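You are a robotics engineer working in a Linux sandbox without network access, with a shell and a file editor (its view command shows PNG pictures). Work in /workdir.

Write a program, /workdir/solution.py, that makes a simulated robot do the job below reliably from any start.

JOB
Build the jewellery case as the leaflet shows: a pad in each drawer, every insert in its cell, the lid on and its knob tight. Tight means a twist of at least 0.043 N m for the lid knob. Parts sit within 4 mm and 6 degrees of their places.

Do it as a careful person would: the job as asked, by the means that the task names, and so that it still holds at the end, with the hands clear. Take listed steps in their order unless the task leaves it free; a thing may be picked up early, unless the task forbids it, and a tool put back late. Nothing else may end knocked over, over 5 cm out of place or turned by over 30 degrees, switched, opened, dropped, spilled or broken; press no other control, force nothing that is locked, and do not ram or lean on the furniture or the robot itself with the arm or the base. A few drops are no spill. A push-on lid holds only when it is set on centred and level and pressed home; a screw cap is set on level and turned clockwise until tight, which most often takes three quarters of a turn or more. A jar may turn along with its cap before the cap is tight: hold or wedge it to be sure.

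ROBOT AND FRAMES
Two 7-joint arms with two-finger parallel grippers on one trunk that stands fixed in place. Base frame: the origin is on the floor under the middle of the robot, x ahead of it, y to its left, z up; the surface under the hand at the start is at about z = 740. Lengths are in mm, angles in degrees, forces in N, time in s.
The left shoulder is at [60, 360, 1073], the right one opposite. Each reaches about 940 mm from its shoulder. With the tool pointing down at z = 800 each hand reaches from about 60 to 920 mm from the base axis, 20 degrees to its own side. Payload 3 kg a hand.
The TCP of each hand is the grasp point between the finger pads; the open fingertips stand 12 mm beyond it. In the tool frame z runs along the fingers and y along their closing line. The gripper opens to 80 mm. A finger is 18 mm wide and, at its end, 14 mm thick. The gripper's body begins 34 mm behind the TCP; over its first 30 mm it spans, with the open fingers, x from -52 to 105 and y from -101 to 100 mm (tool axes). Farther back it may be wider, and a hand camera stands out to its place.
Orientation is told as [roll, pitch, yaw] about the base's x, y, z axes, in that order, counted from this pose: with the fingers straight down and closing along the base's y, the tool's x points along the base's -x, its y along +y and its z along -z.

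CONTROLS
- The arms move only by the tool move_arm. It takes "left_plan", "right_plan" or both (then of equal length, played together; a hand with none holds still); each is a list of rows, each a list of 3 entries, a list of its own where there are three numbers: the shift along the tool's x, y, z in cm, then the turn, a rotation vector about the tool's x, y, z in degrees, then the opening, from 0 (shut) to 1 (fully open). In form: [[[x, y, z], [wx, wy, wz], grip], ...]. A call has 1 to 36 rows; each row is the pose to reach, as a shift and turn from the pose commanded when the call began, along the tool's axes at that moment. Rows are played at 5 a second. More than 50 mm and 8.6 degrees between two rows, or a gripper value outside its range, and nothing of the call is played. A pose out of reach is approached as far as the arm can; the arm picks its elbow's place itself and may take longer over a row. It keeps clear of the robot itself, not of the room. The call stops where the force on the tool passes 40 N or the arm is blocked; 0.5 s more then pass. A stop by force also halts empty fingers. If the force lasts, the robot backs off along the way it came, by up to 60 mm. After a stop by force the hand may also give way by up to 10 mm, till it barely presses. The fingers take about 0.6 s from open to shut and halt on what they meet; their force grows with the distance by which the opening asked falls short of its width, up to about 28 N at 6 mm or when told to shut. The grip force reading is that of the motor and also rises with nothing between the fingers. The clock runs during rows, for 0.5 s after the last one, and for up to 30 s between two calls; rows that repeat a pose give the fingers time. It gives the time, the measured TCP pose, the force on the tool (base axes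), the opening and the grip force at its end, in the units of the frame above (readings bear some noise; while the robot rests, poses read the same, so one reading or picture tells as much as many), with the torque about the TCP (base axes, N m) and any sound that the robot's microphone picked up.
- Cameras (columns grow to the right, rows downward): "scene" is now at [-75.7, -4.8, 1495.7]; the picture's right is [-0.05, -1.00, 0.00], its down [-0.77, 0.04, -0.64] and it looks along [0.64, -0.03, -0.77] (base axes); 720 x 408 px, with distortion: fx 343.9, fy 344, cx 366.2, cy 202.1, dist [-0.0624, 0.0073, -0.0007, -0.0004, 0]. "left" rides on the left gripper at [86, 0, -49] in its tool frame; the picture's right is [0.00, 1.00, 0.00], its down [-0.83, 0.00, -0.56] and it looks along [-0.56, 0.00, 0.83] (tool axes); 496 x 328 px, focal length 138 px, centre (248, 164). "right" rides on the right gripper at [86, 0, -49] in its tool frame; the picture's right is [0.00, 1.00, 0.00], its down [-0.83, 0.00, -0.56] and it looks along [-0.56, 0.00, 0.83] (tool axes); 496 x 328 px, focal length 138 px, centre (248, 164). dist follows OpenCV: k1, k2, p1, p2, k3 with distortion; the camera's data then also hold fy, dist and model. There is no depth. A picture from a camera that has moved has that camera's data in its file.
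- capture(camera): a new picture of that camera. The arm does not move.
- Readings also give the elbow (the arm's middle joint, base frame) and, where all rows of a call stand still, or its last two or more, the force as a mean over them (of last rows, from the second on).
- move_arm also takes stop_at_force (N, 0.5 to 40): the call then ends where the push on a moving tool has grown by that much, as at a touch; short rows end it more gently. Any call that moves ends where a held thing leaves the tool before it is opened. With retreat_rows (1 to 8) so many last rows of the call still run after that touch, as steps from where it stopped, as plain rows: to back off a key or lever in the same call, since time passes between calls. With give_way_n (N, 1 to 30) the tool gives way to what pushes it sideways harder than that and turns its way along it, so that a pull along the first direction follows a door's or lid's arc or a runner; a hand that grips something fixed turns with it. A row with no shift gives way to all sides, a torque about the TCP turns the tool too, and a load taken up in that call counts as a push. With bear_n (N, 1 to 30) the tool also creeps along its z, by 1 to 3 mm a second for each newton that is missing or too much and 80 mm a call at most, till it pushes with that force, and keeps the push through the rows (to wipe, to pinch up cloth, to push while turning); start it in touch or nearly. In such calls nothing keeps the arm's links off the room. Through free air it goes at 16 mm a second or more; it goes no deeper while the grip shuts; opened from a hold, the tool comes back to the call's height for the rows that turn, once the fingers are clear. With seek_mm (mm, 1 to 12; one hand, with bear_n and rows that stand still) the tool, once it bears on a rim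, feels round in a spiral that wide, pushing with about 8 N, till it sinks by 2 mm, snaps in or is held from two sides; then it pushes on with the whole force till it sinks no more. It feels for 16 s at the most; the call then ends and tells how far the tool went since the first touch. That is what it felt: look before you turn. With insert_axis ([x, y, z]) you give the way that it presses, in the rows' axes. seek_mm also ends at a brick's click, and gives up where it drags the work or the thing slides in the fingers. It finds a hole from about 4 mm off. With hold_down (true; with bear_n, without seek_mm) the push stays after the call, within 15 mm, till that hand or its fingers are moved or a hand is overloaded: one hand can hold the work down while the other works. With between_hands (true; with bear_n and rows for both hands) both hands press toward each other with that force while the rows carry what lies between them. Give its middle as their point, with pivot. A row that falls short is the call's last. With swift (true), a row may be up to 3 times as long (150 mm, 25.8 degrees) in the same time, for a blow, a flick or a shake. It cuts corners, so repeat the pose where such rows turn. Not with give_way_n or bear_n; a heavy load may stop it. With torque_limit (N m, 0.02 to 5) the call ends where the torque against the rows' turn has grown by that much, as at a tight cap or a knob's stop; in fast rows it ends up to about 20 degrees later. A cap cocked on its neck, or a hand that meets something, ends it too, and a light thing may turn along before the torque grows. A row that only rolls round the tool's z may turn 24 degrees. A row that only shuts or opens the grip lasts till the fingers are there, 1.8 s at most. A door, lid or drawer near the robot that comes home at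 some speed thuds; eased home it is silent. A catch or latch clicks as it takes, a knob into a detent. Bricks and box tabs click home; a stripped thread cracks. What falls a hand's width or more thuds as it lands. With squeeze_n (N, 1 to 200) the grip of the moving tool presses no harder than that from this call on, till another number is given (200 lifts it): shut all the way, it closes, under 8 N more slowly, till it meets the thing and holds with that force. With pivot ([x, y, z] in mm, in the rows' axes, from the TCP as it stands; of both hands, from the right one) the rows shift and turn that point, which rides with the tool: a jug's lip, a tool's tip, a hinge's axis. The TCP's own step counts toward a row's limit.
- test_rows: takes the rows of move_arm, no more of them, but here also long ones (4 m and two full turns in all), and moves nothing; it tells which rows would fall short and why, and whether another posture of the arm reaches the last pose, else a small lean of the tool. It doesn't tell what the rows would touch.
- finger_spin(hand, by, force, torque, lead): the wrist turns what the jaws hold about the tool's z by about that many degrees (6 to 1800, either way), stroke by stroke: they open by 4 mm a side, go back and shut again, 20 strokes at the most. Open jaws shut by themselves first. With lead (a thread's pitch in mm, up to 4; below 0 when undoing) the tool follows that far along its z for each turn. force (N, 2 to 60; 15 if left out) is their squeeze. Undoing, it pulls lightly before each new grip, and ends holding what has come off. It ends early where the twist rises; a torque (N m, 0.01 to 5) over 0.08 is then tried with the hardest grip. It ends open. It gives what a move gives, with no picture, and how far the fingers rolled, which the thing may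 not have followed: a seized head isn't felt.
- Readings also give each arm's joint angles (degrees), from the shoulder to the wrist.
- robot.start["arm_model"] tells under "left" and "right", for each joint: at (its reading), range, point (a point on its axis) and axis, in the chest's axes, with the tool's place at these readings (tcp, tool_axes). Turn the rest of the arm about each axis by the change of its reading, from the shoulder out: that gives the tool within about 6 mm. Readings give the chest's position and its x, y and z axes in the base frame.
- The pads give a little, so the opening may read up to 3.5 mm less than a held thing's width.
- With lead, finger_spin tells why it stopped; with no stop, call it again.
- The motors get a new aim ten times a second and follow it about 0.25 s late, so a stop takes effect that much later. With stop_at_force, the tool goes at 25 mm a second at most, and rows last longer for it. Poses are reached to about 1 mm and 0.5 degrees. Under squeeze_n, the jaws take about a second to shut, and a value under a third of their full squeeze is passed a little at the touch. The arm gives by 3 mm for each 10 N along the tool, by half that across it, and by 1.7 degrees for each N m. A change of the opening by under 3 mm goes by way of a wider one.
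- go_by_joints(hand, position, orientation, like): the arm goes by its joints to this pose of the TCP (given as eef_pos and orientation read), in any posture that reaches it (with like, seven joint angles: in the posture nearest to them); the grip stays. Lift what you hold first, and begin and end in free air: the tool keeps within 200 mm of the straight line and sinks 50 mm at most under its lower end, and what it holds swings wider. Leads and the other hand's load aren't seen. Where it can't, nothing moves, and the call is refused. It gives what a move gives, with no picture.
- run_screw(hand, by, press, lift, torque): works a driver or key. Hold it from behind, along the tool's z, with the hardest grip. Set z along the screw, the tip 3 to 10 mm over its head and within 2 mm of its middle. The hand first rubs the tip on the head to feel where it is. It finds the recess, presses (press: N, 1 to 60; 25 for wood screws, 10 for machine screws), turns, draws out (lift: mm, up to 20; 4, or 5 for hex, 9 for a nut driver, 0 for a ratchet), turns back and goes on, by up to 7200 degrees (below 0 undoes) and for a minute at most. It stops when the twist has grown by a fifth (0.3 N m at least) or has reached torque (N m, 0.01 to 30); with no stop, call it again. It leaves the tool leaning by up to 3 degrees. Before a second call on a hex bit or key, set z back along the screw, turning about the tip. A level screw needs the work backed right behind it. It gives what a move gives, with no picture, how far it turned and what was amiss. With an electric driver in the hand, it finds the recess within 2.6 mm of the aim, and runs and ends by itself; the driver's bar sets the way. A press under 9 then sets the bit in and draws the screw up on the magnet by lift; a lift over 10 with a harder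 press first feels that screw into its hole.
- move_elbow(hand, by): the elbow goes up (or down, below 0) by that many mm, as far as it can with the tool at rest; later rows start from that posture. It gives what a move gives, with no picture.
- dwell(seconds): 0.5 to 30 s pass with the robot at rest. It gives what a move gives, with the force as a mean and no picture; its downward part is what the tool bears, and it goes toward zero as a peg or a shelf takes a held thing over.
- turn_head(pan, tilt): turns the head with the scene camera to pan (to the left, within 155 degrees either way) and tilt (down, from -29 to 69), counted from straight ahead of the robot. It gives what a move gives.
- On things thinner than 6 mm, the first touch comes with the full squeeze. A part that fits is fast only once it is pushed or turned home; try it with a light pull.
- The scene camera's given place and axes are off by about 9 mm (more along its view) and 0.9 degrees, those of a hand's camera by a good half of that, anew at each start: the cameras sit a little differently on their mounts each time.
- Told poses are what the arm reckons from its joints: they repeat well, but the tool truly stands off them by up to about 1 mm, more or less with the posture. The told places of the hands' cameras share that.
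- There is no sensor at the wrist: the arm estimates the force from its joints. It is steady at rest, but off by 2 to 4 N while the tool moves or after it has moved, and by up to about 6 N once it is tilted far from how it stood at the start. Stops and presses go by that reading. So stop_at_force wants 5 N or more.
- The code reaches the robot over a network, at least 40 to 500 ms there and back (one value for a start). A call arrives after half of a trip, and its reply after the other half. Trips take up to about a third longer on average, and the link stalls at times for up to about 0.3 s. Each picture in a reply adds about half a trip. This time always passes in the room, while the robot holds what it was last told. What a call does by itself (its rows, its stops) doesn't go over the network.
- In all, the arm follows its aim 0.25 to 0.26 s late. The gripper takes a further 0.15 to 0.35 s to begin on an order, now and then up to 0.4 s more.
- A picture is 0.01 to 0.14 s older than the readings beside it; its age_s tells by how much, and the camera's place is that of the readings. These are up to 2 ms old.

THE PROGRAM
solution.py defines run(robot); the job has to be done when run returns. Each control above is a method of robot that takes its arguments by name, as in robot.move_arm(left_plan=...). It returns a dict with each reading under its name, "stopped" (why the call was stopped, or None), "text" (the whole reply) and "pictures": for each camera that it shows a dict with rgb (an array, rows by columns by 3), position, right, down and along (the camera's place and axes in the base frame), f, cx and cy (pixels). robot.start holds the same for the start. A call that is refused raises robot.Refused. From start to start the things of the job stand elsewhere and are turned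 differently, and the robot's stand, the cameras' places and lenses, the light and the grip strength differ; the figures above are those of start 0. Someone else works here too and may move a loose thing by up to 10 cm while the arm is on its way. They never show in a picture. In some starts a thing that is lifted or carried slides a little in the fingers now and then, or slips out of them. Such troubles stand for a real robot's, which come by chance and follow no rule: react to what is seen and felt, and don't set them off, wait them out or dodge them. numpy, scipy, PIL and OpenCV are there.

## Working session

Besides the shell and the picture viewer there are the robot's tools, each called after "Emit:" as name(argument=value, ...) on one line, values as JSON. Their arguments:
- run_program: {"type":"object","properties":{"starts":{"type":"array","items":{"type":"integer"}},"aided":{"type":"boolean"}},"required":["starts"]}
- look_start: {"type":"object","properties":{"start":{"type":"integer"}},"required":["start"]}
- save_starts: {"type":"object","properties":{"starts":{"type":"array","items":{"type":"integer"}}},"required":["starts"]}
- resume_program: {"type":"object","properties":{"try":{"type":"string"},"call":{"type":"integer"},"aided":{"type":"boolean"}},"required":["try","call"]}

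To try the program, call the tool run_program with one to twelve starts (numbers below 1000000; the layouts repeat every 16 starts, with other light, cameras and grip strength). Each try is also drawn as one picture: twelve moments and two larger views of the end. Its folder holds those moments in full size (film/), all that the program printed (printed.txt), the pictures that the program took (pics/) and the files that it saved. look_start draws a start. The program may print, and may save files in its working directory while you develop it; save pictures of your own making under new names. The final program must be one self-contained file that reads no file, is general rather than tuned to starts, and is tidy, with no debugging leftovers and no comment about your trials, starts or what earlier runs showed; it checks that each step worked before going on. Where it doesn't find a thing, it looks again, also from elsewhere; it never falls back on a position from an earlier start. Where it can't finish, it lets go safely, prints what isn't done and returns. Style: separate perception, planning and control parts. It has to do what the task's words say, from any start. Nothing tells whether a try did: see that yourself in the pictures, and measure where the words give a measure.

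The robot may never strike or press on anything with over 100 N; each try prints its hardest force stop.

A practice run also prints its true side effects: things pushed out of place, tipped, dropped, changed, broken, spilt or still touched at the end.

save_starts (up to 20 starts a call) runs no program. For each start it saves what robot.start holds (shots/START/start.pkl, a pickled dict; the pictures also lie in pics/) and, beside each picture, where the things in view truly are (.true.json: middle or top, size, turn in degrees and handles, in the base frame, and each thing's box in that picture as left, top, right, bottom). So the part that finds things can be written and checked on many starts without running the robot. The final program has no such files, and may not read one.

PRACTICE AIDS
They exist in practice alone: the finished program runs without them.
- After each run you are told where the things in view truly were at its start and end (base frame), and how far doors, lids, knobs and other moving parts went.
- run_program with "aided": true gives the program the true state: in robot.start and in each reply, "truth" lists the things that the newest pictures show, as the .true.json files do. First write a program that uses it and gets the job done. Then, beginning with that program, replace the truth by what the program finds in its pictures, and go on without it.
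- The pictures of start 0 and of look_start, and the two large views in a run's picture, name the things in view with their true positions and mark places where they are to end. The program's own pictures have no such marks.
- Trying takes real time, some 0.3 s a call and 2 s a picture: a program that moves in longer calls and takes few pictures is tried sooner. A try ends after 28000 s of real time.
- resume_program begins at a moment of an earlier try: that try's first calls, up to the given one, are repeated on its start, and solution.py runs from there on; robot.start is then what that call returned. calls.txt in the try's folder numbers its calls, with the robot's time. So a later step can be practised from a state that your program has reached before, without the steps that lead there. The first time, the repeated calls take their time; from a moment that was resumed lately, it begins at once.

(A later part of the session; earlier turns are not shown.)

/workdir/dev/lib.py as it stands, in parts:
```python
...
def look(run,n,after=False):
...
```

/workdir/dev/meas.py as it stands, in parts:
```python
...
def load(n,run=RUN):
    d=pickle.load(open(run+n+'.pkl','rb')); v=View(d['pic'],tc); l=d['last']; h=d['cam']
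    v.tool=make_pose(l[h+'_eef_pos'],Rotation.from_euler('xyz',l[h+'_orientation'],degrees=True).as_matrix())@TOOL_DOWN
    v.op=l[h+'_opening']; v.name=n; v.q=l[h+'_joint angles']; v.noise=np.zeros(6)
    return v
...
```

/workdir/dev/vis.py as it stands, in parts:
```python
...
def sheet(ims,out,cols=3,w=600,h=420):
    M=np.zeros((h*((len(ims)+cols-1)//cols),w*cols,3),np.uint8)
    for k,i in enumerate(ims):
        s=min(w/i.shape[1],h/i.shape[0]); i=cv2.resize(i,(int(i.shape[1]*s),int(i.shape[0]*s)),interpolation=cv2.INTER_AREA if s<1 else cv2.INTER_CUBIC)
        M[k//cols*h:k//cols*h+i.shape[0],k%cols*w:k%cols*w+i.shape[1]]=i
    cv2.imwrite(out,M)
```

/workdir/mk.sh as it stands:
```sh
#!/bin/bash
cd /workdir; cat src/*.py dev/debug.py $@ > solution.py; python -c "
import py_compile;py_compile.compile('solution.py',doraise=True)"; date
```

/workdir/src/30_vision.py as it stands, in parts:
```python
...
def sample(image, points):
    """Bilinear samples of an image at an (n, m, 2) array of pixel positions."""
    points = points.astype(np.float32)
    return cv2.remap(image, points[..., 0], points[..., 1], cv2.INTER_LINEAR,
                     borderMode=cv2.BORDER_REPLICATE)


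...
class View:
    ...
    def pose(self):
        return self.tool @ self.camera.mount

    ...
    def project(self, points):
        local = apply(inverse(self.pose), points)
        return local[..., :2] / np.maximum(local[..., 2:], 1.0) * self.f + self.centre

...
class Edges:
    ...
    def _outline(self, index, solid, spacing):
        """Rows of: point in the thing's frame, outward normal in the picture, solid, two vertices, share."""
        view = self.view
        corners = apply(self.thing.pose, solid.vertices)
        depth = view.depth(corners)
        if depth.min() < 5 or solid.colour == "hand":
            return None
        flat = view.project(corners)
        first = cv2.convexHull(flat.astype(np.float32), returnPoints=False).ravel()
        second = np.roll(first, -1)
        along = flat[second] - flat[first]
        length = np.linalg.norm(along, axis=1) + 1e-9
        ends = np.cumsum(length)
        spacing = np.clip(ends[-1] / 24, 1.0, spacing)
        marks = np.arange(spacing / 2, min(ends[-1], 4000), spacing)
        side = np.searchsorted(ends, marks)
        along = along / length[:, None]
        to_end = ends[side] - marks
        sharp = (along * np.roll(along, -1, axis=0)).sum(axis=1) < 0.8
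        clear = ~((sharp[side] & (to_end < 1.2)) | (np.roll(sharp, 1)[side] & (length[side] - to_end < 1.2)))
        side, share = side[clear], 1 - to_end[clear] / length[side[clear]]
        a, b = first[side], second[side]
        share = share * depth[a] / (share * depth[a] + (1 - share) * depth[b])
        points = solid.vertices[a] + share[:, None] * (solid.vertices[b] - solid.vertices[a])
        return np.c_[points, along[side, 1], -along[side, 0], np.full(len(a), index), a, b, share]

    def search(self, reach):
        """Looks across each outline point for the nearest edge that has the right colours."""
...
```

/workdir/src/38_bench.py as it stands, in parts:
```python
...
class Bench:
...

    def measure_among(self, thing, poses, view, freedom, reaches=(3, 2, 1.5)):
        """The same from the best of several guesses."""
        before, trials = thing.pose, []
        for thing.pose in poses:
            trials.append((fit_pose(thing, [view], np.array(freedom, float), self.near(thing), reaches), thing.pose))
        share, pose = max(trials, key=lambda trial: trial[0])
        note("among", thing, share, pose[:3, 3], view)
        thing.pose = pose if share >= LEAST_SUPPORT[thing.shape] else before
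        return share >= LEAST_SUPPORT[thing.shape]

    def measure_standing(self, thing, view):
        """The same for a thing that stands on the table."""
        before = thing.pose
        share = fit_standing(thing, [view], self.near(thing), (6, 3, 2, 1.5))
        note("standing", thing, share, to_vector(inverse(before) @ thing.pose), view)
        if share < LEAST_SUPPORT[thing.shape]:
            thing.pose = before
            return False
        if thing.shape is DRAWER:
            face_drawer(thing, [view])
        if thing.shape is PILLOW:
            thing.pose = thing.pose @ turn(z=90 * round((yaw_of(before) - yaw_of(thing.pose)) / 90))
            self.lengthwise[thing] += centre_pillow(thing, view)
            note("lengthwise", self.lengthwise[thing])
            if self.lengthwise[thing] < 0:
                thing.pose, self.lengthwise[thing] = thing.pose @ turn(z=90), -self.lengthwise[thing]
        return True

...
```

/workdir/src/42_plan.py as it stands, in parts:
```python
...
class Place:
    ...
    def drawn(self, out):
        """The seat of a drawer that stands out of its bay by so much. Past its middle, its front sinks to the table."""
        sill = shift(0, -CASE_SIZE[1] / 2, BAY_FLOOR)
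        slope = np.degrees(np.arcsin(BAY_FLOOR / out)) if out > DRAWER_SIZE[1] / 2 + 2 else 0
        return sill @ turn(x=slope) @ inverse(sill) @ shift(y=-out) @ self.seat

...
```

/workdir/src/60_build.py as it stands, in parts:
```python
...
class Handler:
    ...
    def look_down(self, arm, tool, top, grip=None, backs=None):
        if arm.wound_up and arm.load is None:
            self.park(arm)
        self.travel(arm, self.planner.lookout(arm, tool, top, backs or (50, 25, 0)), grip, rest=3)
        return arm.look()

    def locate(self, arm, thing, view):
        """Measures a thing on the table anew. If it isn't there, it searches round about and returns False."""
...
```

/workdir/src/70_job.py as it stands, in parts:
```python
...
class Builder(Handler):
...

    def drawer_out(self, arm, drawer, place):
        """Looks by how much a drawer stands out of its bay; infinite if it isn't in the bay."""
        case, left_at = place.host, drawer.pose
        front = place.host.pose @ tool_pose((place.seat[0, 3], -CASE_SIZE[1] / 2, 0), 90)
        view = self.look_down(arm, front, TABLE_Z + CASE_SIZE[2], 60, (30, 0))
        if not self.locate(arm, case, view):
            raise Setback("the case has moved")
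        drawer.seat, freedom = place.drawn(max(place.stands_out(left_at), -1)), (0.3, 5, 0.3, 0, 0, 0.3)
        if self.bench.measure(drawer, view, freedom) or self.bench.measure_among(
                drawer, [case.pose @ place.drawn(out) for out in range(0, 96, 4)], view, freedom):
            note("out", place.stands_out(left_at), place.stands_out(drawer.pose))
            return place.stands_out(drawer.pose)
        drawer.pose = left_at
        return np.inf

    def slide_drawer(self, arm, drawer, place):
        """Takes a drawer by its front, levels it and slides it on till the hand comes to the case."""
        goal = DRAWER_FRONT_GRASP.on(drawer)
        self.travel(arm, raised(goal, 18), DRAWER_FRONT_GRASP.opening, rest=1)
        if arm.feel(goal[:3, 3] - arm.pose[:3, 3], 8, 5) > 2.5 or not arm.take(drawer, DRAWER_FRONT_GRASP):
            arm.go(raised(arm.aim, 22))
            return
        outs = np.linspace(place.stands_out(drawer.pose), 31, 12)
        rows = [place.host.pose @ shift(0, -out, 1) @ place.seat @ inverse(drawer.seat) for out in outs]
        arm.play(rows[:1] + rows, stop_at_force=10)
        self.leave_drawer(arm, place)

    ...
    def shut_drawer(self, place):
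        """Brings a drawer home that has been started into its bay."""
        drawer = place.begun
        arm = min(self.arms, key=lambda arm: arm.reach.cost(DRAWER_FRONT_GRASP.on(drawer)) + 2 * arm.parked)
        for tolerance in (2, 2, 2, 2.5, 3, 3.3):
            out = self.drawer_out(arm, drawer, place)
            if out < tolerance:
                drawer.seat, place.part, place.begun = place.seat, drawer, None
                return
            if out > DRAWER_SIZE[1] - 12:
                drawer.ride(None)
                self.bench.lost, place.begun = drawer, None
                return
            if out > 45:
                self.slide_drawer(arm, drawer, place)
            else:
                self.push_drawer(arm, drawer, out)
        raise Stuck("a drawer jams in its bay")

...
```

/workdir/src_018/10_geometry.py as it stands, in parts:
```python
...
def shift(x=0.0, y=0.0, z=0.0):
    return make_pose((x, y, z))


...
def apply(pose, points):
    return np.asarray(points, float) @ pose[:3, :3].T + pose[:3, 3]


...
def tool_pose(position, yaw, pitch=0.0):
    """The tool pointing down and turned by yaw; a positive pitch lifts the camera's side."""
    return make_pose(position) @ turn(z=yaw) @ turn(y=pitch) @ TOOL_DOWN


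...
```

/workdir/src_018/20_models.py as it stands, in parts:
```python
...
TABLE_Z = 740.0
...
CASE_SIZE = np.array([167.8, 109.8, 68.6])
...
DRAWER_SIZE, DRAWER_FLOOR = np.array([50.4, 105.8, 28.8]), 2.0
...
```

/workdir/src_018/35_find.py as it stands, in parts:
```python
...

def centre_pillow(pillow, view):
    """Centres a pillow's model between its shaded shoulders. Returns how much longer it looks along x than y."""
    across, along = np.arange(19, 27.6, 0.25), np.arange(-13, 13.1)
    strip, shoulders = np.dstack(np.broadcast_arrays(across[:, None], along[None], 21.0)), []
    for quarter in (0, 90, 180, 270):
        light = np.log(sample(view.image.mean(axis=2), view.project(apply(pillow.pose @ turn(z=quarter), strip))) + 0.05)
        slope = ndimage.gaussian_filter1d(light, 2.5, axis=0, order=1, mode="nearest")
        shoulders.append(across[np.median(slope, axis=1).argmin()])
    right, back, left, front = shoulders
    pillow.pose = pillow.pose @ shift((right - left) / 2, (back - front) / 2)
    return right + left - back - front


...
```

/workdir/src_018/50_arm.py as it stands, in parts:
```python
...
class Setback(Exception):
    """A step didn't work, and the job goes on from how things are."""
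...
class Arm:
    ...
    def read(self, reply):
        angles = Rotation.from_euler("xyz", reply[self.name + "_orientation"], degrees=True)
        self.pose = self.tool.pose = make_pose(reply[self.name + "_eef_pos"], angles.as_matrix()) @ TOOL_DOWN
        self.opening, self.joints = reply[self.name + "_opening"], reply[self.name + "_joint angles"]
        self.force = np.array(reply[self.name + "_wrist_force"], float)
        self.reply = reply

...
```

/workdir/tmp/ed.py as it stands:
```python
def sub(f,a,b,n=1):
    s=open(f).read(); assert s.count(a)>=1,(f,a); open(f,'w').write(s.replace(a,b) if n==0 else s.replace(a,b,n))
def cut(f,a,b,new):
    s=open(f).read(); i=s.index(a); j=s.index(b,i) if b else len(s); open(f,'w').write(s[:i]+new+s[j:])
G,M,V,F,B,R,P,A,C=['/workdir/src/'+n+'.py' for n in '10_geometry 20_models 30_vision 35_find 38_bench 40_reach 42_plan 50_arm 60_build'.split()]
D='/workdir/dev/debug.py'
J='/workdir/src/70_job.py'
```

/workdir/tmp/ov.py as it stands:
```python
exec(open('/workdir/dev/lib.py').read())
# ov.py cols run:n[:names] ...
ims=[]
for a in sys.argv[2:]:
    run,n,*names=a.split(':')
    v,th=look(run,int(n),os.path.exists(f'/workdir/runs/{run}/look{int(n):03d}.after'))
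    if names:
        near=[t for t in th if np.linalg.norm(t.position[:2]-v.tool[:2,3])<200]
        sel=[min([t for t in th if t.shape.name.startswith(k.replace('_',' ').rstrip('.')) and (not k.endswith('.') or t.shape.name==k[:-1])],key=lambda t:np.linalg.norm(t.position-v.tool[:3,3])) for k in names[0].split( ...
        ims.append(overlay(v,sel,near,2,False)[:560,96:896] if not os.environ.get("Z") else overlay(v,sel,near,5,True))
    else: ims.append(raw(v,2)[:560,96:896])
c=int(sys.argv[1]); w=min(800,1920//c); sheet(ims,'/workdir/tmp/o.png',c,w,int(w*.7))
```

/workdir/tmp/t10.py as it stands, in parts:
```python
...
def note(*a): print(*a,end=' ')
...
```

```bash
cd /workdir && python - <<'E'
exec(open('/workdir/tmp/ed.py').read())
sub(V,"        spacing = np.clip(ends[-1] / 24, 1.0, spacing)\n","")
cut(B,"    def measure_among(","    def measure_standing","")
sub(F,'''def centre_pillow(''','''def drawer_overhang(view, drawn):
    """How far a drawer stands out of its bay, by the end of its brass knob; infinite if the view shows none there.

    drawn(out) gives the drawer's pose for an overhang."""
    outs, end = np.arange(-12, 100, 0.5), [(x, -DRAWER_SIZE[1] / 2 - 10.7, 12) for x in range(-6, 7, 2)]
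    brass = sample(view.colours["wood"], np.array([view.project(apply(drawn(out), end)) for out in outs]))
    brass = ndimage.uniform_filter(brass, (5, 3), mode="nearest").max(axis=1)
    peak = brass.argmax()
    return outs[peak + np.argmax(brass[peak:] < brass[peak] / 2)] if brass[peak] > 0.5 else np.inf


def centre_pillow(''')
cut(J,"    def drawer_out(self","    def slide_drawer",'''    def drawer_out(self, arm, place):
        """Looks by how much a drawer stands out of the bay; infinite if there is none in it."""
        case = place.host
        front = case.pose @ tool_pose((place.seat[0, 3], -CASE_SIZE[1] / 2, 0), 90)
        view = self.look_down(arm, front, TABLE_Z + CASE_SIZE[2], 60, (30, 0))
        if not self.locate(arm, case, view):
            raise Setback("the case has moved")
        return drawer_overhang(view, lambda out: case.pose @ place.drawn(out))

''')
sub(J,"            out = self.drawer_out(arm, drawer, place)\n","            out = self.drawer_out(arm, place)\n            note(\"out\", out)\n")
sub(J,'''            if out > 45:
                self.slide''','''            drawer.seat = place.drawn(out)
            if out > 45:
                self.slide''')
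sub(J,"(2, 2, 2, 2.5, 3, 3.3)","(1.6, 1.6, 1.6, 2.1, 2.6, 3.1)")
E
for s in 16 18 21 22 25 29 30; do echo == $s; grep -h "DATA\|FORCED\|DROPPED" runs/019_start$s/log.txt | python -c "
import sys,re
h=''
for l in sys.stdin:
    if 'FORCED' in l: m=re.search(r'(\d+) (\d+) \[(.*)\]',l); h='row %s/%s at %s'%(m[1],m[2],[round(float(x)) for x in m[3].split()])
    if 'DATA' in l:
        m=re.search(r'DATA (.*?) (\d+) (\d+) \[.*?\] (.*)',l); t=eval(m[4]); print(m[1],m[2],m[3],h,'->',t and (list(map(int,t['centre'])),t['tilt'],t['foot_top_z'])); h='REAL'
"; done
```

```text
== 16
ring roll 53 58 row 5/33 at [392, -324, 752] -> ([392, -345, 748], 0, [740.0, 757.0])
ring roll 60 65 row 20/37 at [650, -58, 821] -> ([649, -55, 787], 0, [779.0, 796.0])
ring roll 68 73 row 6/40 at [632, -520, 754] -> ([637, -526, 748], 0, [740.0, 757.0])
stud pad 75 80 row 16/23 at [637, -157, 821] -> ([670, -221, 748], 180, [740.0, 756.0])
watch pillow 85 90 row 10/23 at [503, -46, 793] -> ([489, -51, 753], 0, [740.0, 766.0])
lid 95 98 row 5/25 at [684, -333, 768] -> None
knob 101 104 row 10/16 at [659, -354, 752] -> None
== 18
stud pad 23 28 row 11/20 at [522, -76, 821] -> ([518, -73, 748], 0, [740.0, 756.0])
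long divider 42 47 row 12/33 at [725, 274, 757] -> ([715, 279, 741], 90, [740.0, 742.0])
short divider 49 54 row 20/29 at [693, 118, 821] -> ([711, 147, 741], 90, [740.0, 742.0])
short divider 56 61 row 6/31 at [720, 304, 755] -> ([698, 320, 743], 88, [740.0, 746.0])
ring roll 63 68 row 24/25 at [541, 93, 821] -> ([540, 93, 787], 0, [779.0, 796.0])
ring roll 70 75 row 21/39 at [767, -60, 752] -> ([777, -75, 748], 0, [740.0, 757.0])
ring roll 78 83 row 20/44 at [567, 43, 821] -> ([540, 93, 787], 0, [779.0, 796.0])
stud pad 86 91 REAL -> ([519, -75, 748], 0, [740.0, 756.0])
== 21
ring roll 12 17 row 10/17 at [573, -137, 752] -> ([568, -136, 748], 0, [740.0, 757.0])
ring roll 53 58 row 9/24 at [641, -179, 774] -> ([631, -190, 748], 0, [740.0, 757.0])
ring roll 59 64 row 6/16 at [788, -363, 764] -> ([795, -365, 748], 0, [740.0, 757.0])
== 22
ring roll 50 55 row 10/23 at [497, -212, 779] -> ([493, -244, 748], 90, [740.0, 755.0])
ring roll 58 63 row 8/30 at [403, -298, 752] -> ([399, -311, 748], 0, [740.0, 757.0])
ring roll 68 73 row 15/30 at [501, -221, 786] -> ([522, -238, 756], 64, [739.0, 773.0])
stud pad 75 78 row 21/32 at [559, -29, 807] -> None
stud pad 80 85 row 20/29 at [412, 11, 821] -> ([415, 13, 748], 0, [740.0, 756.0])
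watch pillow 87 92 row 10/17 at [406, -146, 821] -> ([418, -163, 763], 90, [740.0, 786.0])
watch pillow 97 102 row 13/19 at [351, -131, 821] -> ([418, -163, 763], 90, [740.0, 786.0])
lid 104 107 row 16/26 at [523, -63, 821] -> None
== 25
watch pillow 12 17 row 14/31 at [505, 143, 781] -> ([508, 130, 782], 0, [769.0, 795.0])
stud pad 41 46 row 5/12 at [666, -144, 752] -> ([666, -139, 748], 0, [740.0, 756.0])
long divider 54 59 row 26/36 at [616, 56, 808] -> ([641, 60, 755], 91, [740.0, 771.0])
short divider 61 66 row 3/33 at [499, 376, 785] -> ([499, 382, 759], 5, [745.0, 773.0])
short divider 68 73 row 11/31 at [644, 232, 752] -> ([621, 244, 741], 90, [740.0, 742.0])
ring roll 75 80 row 5/30 at [593, -368, 752] -> ([590, -362, 748], 0, [740.0, 757.0])
ring roll 82 87 row 26/28 at [447, -51, 821] -> ([448, -50, 787], 0, [779.0, 796.0])
ring roll 88 93 row 8/16 at [685, -460, 773] -> ([688, -457, 748], 0, [740.0, 757.0])
== 29
ring roll 12 17 row 9/15 at [677, -125, 764] -> ([666, -114, 748], 0, [740.0, 757.0])
long divider 44 49 row 20/40 at [623, 213, 752] -> ([613, 227, 741], 90, [740.0, 742.0])
short divider 51 56 row 27/36 at [623, 45, 821] -> ([640, 51, 741], 90, [740.0, 742.0])
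short divider 58 63 row 7/35 at [694, 337, 755] -> ([702, 341, 741], 90, [740.0, 742.0])
ring roll 65 70 row 6/23 at [710, -152, 755] -> ([666, -114, 748], 0, [740.0, 757.0])
ring roll 72 77 row 13/22 at [661, -44, 821] -> ([671, -51, 748], 0, [740.0, 757.0])
== 30
stud pad 14 17 row 18/29 at [531, -273, 768] -> None
ring roll 62 67 row 20/46 at [524, -98, 821] -> ([520, -116, 748], 0, [740.0, 757.0])
ring roll 70 75 row 8/40 at [529, -432, 778] -> ([537, -451, 748], 90, [740.0, 755.0])
stud pad 77 82 row 13/21 at [550, -90, 821] -> ([538, -87, 764], 63, [739.0, 788.0])
```

```bash
cd /workdir && grep -n "drawer_overhang\|measure_among" src/*.py && ./mk.sh && python tmp/ov.py 4 019_start16:78 019_start16:102 019_start22:53 019_start22:71 019_start22:90 019_start22:105 019_start25:57 019_start30:80 019_start18:45 019_start18:59 019_start25:64 019_start18:81
```

```text
src/35_find.py:130:def drawer_overhang(view, drawn):
src/70_job.py:134:        return drawer_overhang(view, lambda out: case.pose @ place.drawn(out))
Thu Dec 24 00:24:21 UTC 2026
```

View /workdir/tmp/o.png

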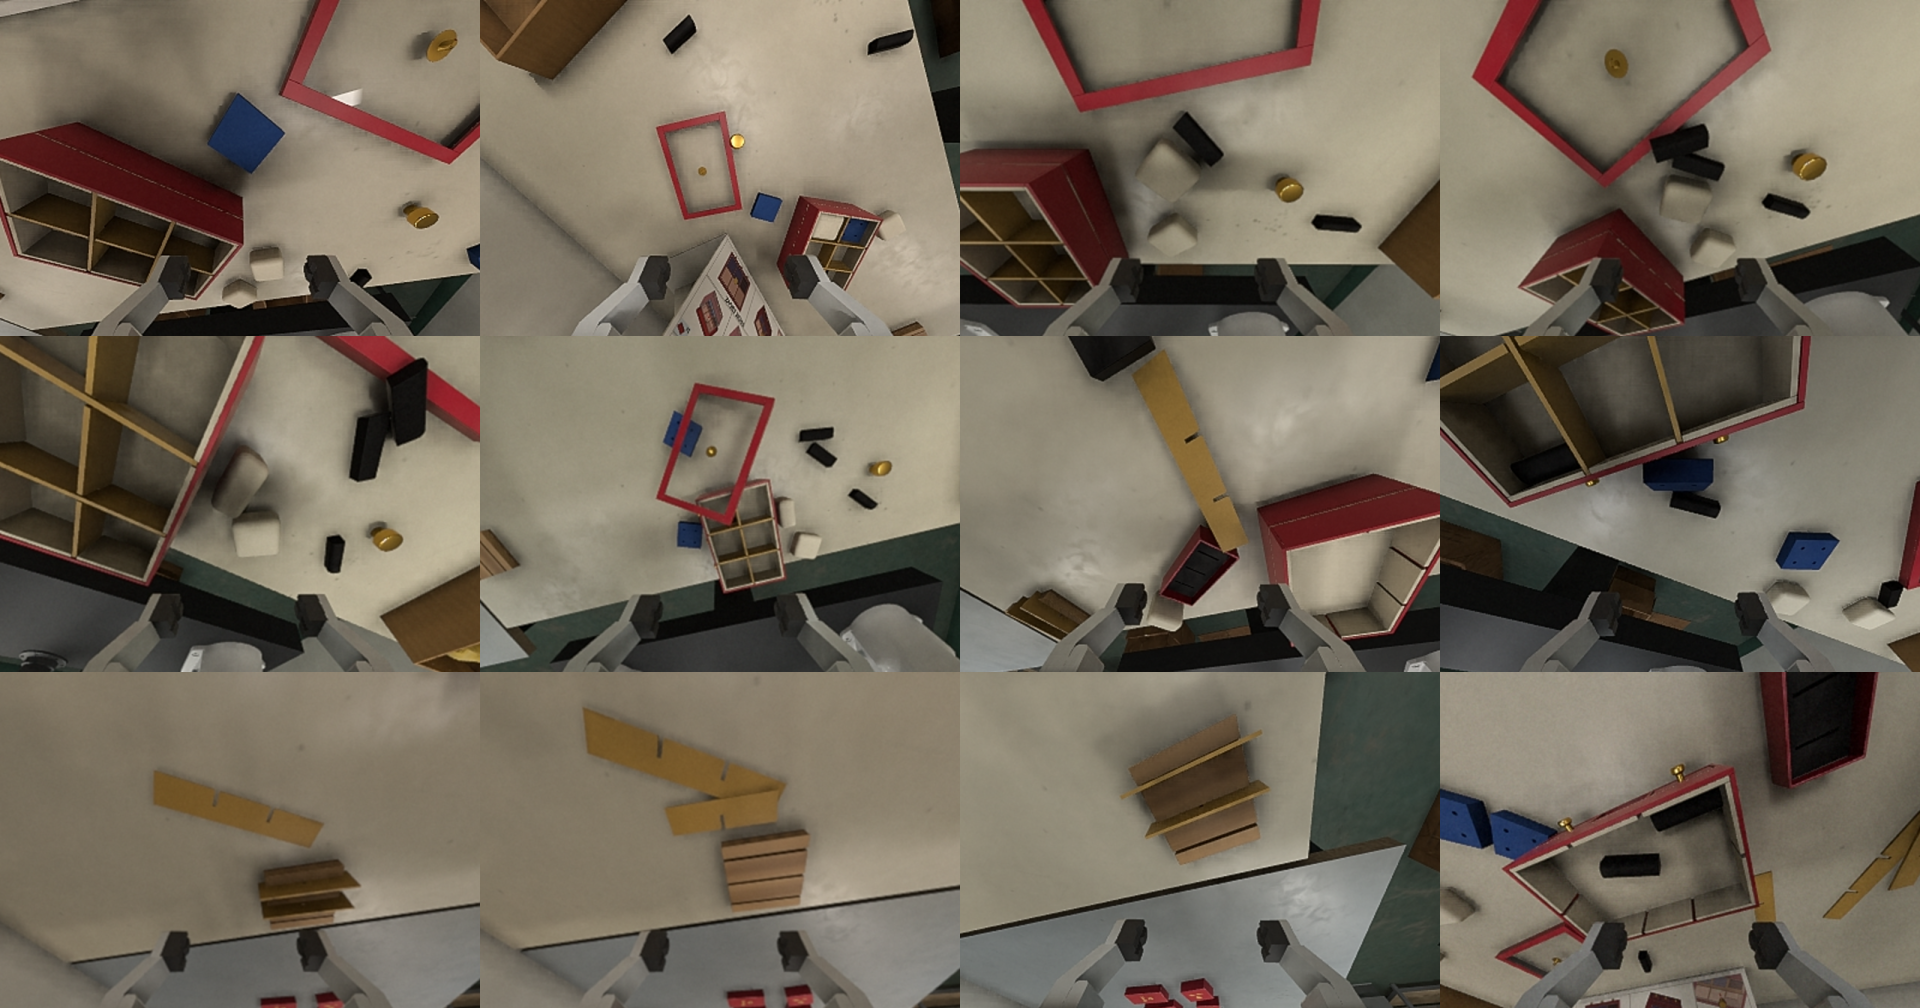

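```bash
cd /workdir && cat > tmp/a1.py <<'E'
exec(open('/workdir/dev/lib.py').read())
st=pickle.load(open('/workdir/shots/0/start.pkl','rb'))
for n in('left','right'):
    m=st['arm_model'][n]; print(n,{k:np.round(v,2).tolist() for k,v in m.items()})
# rectified views of marks
def rect(run,n,pose,half,sc=6):
    v,_=look(run,n); u,w=np.meshgrid(np.arange(-half[0],half[0],1/sc),np.arange(-half[1],half[1],1/sc))
    im=sample(v.image,v.project(apply(pose,np.dstack([u,-w,0*u])))); return np.clip(im*255/np.percentile(im,90),0,255).astype(np.uint8)[:,:,::-1]
ims=[]
for run in('018_start23','018_start24','018_start27'):
    import re
    for l in open(f'/workdir/runs/{run}/log.txt'):
        m=re.search(r'standing (stud pad|ring roll) (1.00|0.9\d).* v(\d+)',l)
        if m and sum(1 for k in ims if k[0]==(run,m[1]))<(2 if m[1]=='stud pad' else 1):
            v,th=look(run,int(m[3]),True); t=min([t for t in th if t.shape.name==m[1]],key=lambda t:np.linalg.norm(t.position-v.pose[:3,3]))
            ims.append(((run,m[1]),rect(run,int(m[3]),t.pose@shift(z=t.shape.height),(27,27),8)))
sheet([i for k,i in ims],'/workdir/tmp/o.png',5,380,380)
for run,n in(('019_start18',42),('019_start18',49),('019_start29',44)):
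    print(pickle.load(open(f'/workdir/runs/{run}/drop{n:03d}.pkl','rb')))
E
python tmp/a1.py
```

```text
Traceback (most recent call last):
  File "/workdir/tmp/a1.py", line 4, in <module>
    m=st['arm_model'][n]; print(n,{k:np.round(v,2).tolist() for k,v in m.items()})
                                     ~~~~~~~~^^^^^
numpy._core._exceptions._UFuncOutputCastingError: Cannot cast ufunc 'multiply' output from dtype('float64') to dtype('bool') with casting rule 'same_kind'
```

View /workdir/tmp/o.png

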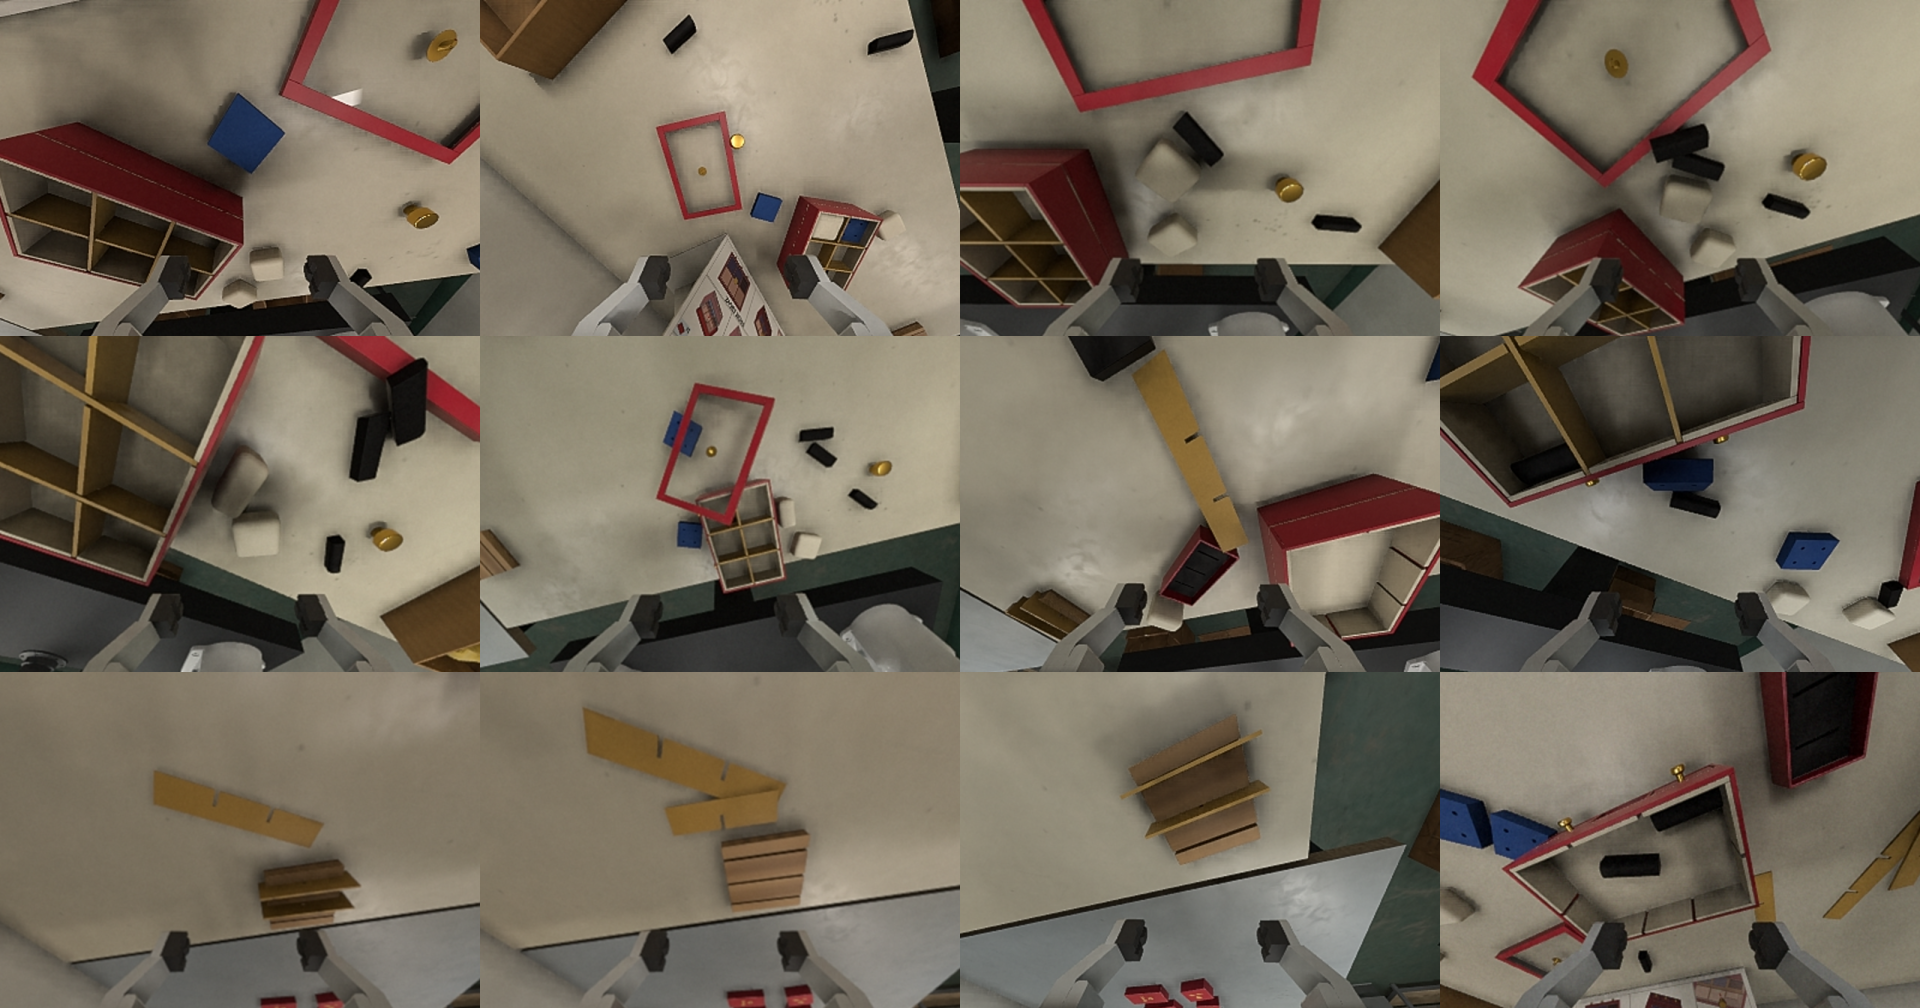

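```bash
cd /workdir && sed -i "s/print(n,{k:np.round(v,2).tolist() for k,v in m.items()})/print(n,{k:np.round(np.array(v,float),2).tolist() for k,v in m.items()})/" tmp/a1.py && python tmp/a1.py
```

```text
left {'at': [31.95, -15.85, 8.74, 132.76, 2.73, 62.96, 39.12], 'range': [[-164.0, 164.0], [-99.0, 99.0], [-164.0, 164.0], [6.0, 174.0], [-164.0, 164.0], [-33.0, 179.0], [-209.0, 119.0]], 'point': [[60.0, 360.0, 0.0], [60.0, 360.0, 0.0], [-13.2, 405.7, 304.0], [46.7, 353.5, 326.3], [338.6, 111.0, 225.0], [338.6, 111.0, 225.0], [406.7, 55.4, 117.9]], 'axis': [[0.0, 0.0, -1.0], [0.53, 0.85, 0.0], [0.23, -0.14, -0.96], [0.65, 0.76, 0.04], [-0.69, 0.56, 0.45], [0.63, 0.78, -0.0], [0.0, 0.0, 1.0]], 'slides': [0.0, 0.0, 0.0, 0.0, 0.0, 0.0, 0.0], 'tcp': [406.7, 55.4, 17.9], 'tool_axes': [[-1.0, -0.0, 0.0], [-0.0, 1.0, -0.0], [-0.0, -0.0, -1.0]]}
right {'at': [-1.48, -25.55, -0.49, 140.66, -0.24, 64.91, -1.84], 'range': [[-164.0, 164.0], [-99.0, 99.0], [-164.0, 164.0], [6.0, 174.0], [-164.0, 164.0], [-33.0, 179.0], [-209.0, 119.0]], 'point': [[60.0, -360.0, 0.0], [60.0, -360.0, 0.0], [-76.2, -356.5, 285.1], [-1.8, -359.1, 320.7], [380.7, -371.6, 232.4], [380.7, -371.6, 232.4], [468.6, -374.4, 125.3]], 'axis': [[0.0, 0.0, 1.0], [0.03, 1.0, 0.0], [-0.43, 0.01, 0.9], [0.03, 1.0, 0.0], [0.9, -0.03, -0.42], [0.03, 1.0, -0.0], [-0.0, -0.0, -1.0]], 'slides': [0.0, 0.0, 0.0, 0.0, 0.0, 0.0, 0.0], 'tcp': [468.5, -374.5, 25.3], 'tool_axes': [[-1.0, -0.0, 0.0], [-0.0, 1.0, -0.0], [-0.0, -0.0, -1.0]]}
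{'shape': 'long divider', 'looks': (42, 47), 'spot': array([722.8 , 228.83, 750.9 ]), 'truth': {'name': 'long divider', 'centre': [715.0, 279.0, 741.0], 'size': [161.0, 2.0, 28.0], 'yaw': -30.0, 'tilt': 90, 'foot_top_z': [740.0, 742.0]}}
{'shape': 'short divider', 'looks': (49, 54), 'spot': array([638.44,  83.22, 821.81]), 'truth': {'name': 'short divider', 'centre': [711.0, 147.0, 741.0], 'size': [103.0, 2.0, 28.0], 'yaw': -1.0, 'tilt': 90, 'foot_top_z': [740.0, 742.0]}}
{'shape': 'long divider', 'looks': (44, 49), 'spot': array([607.38, 169.39, 764.8 ]), 'truth': {'name': 'long divider', 'centre': [613.0, 227.0, 741.0], 'size': [161.0, 2.0, 28.0], 'yaw': -82.0, 'tilt': 90, 'foot_top_z': [740.0, 742.0]}}
```

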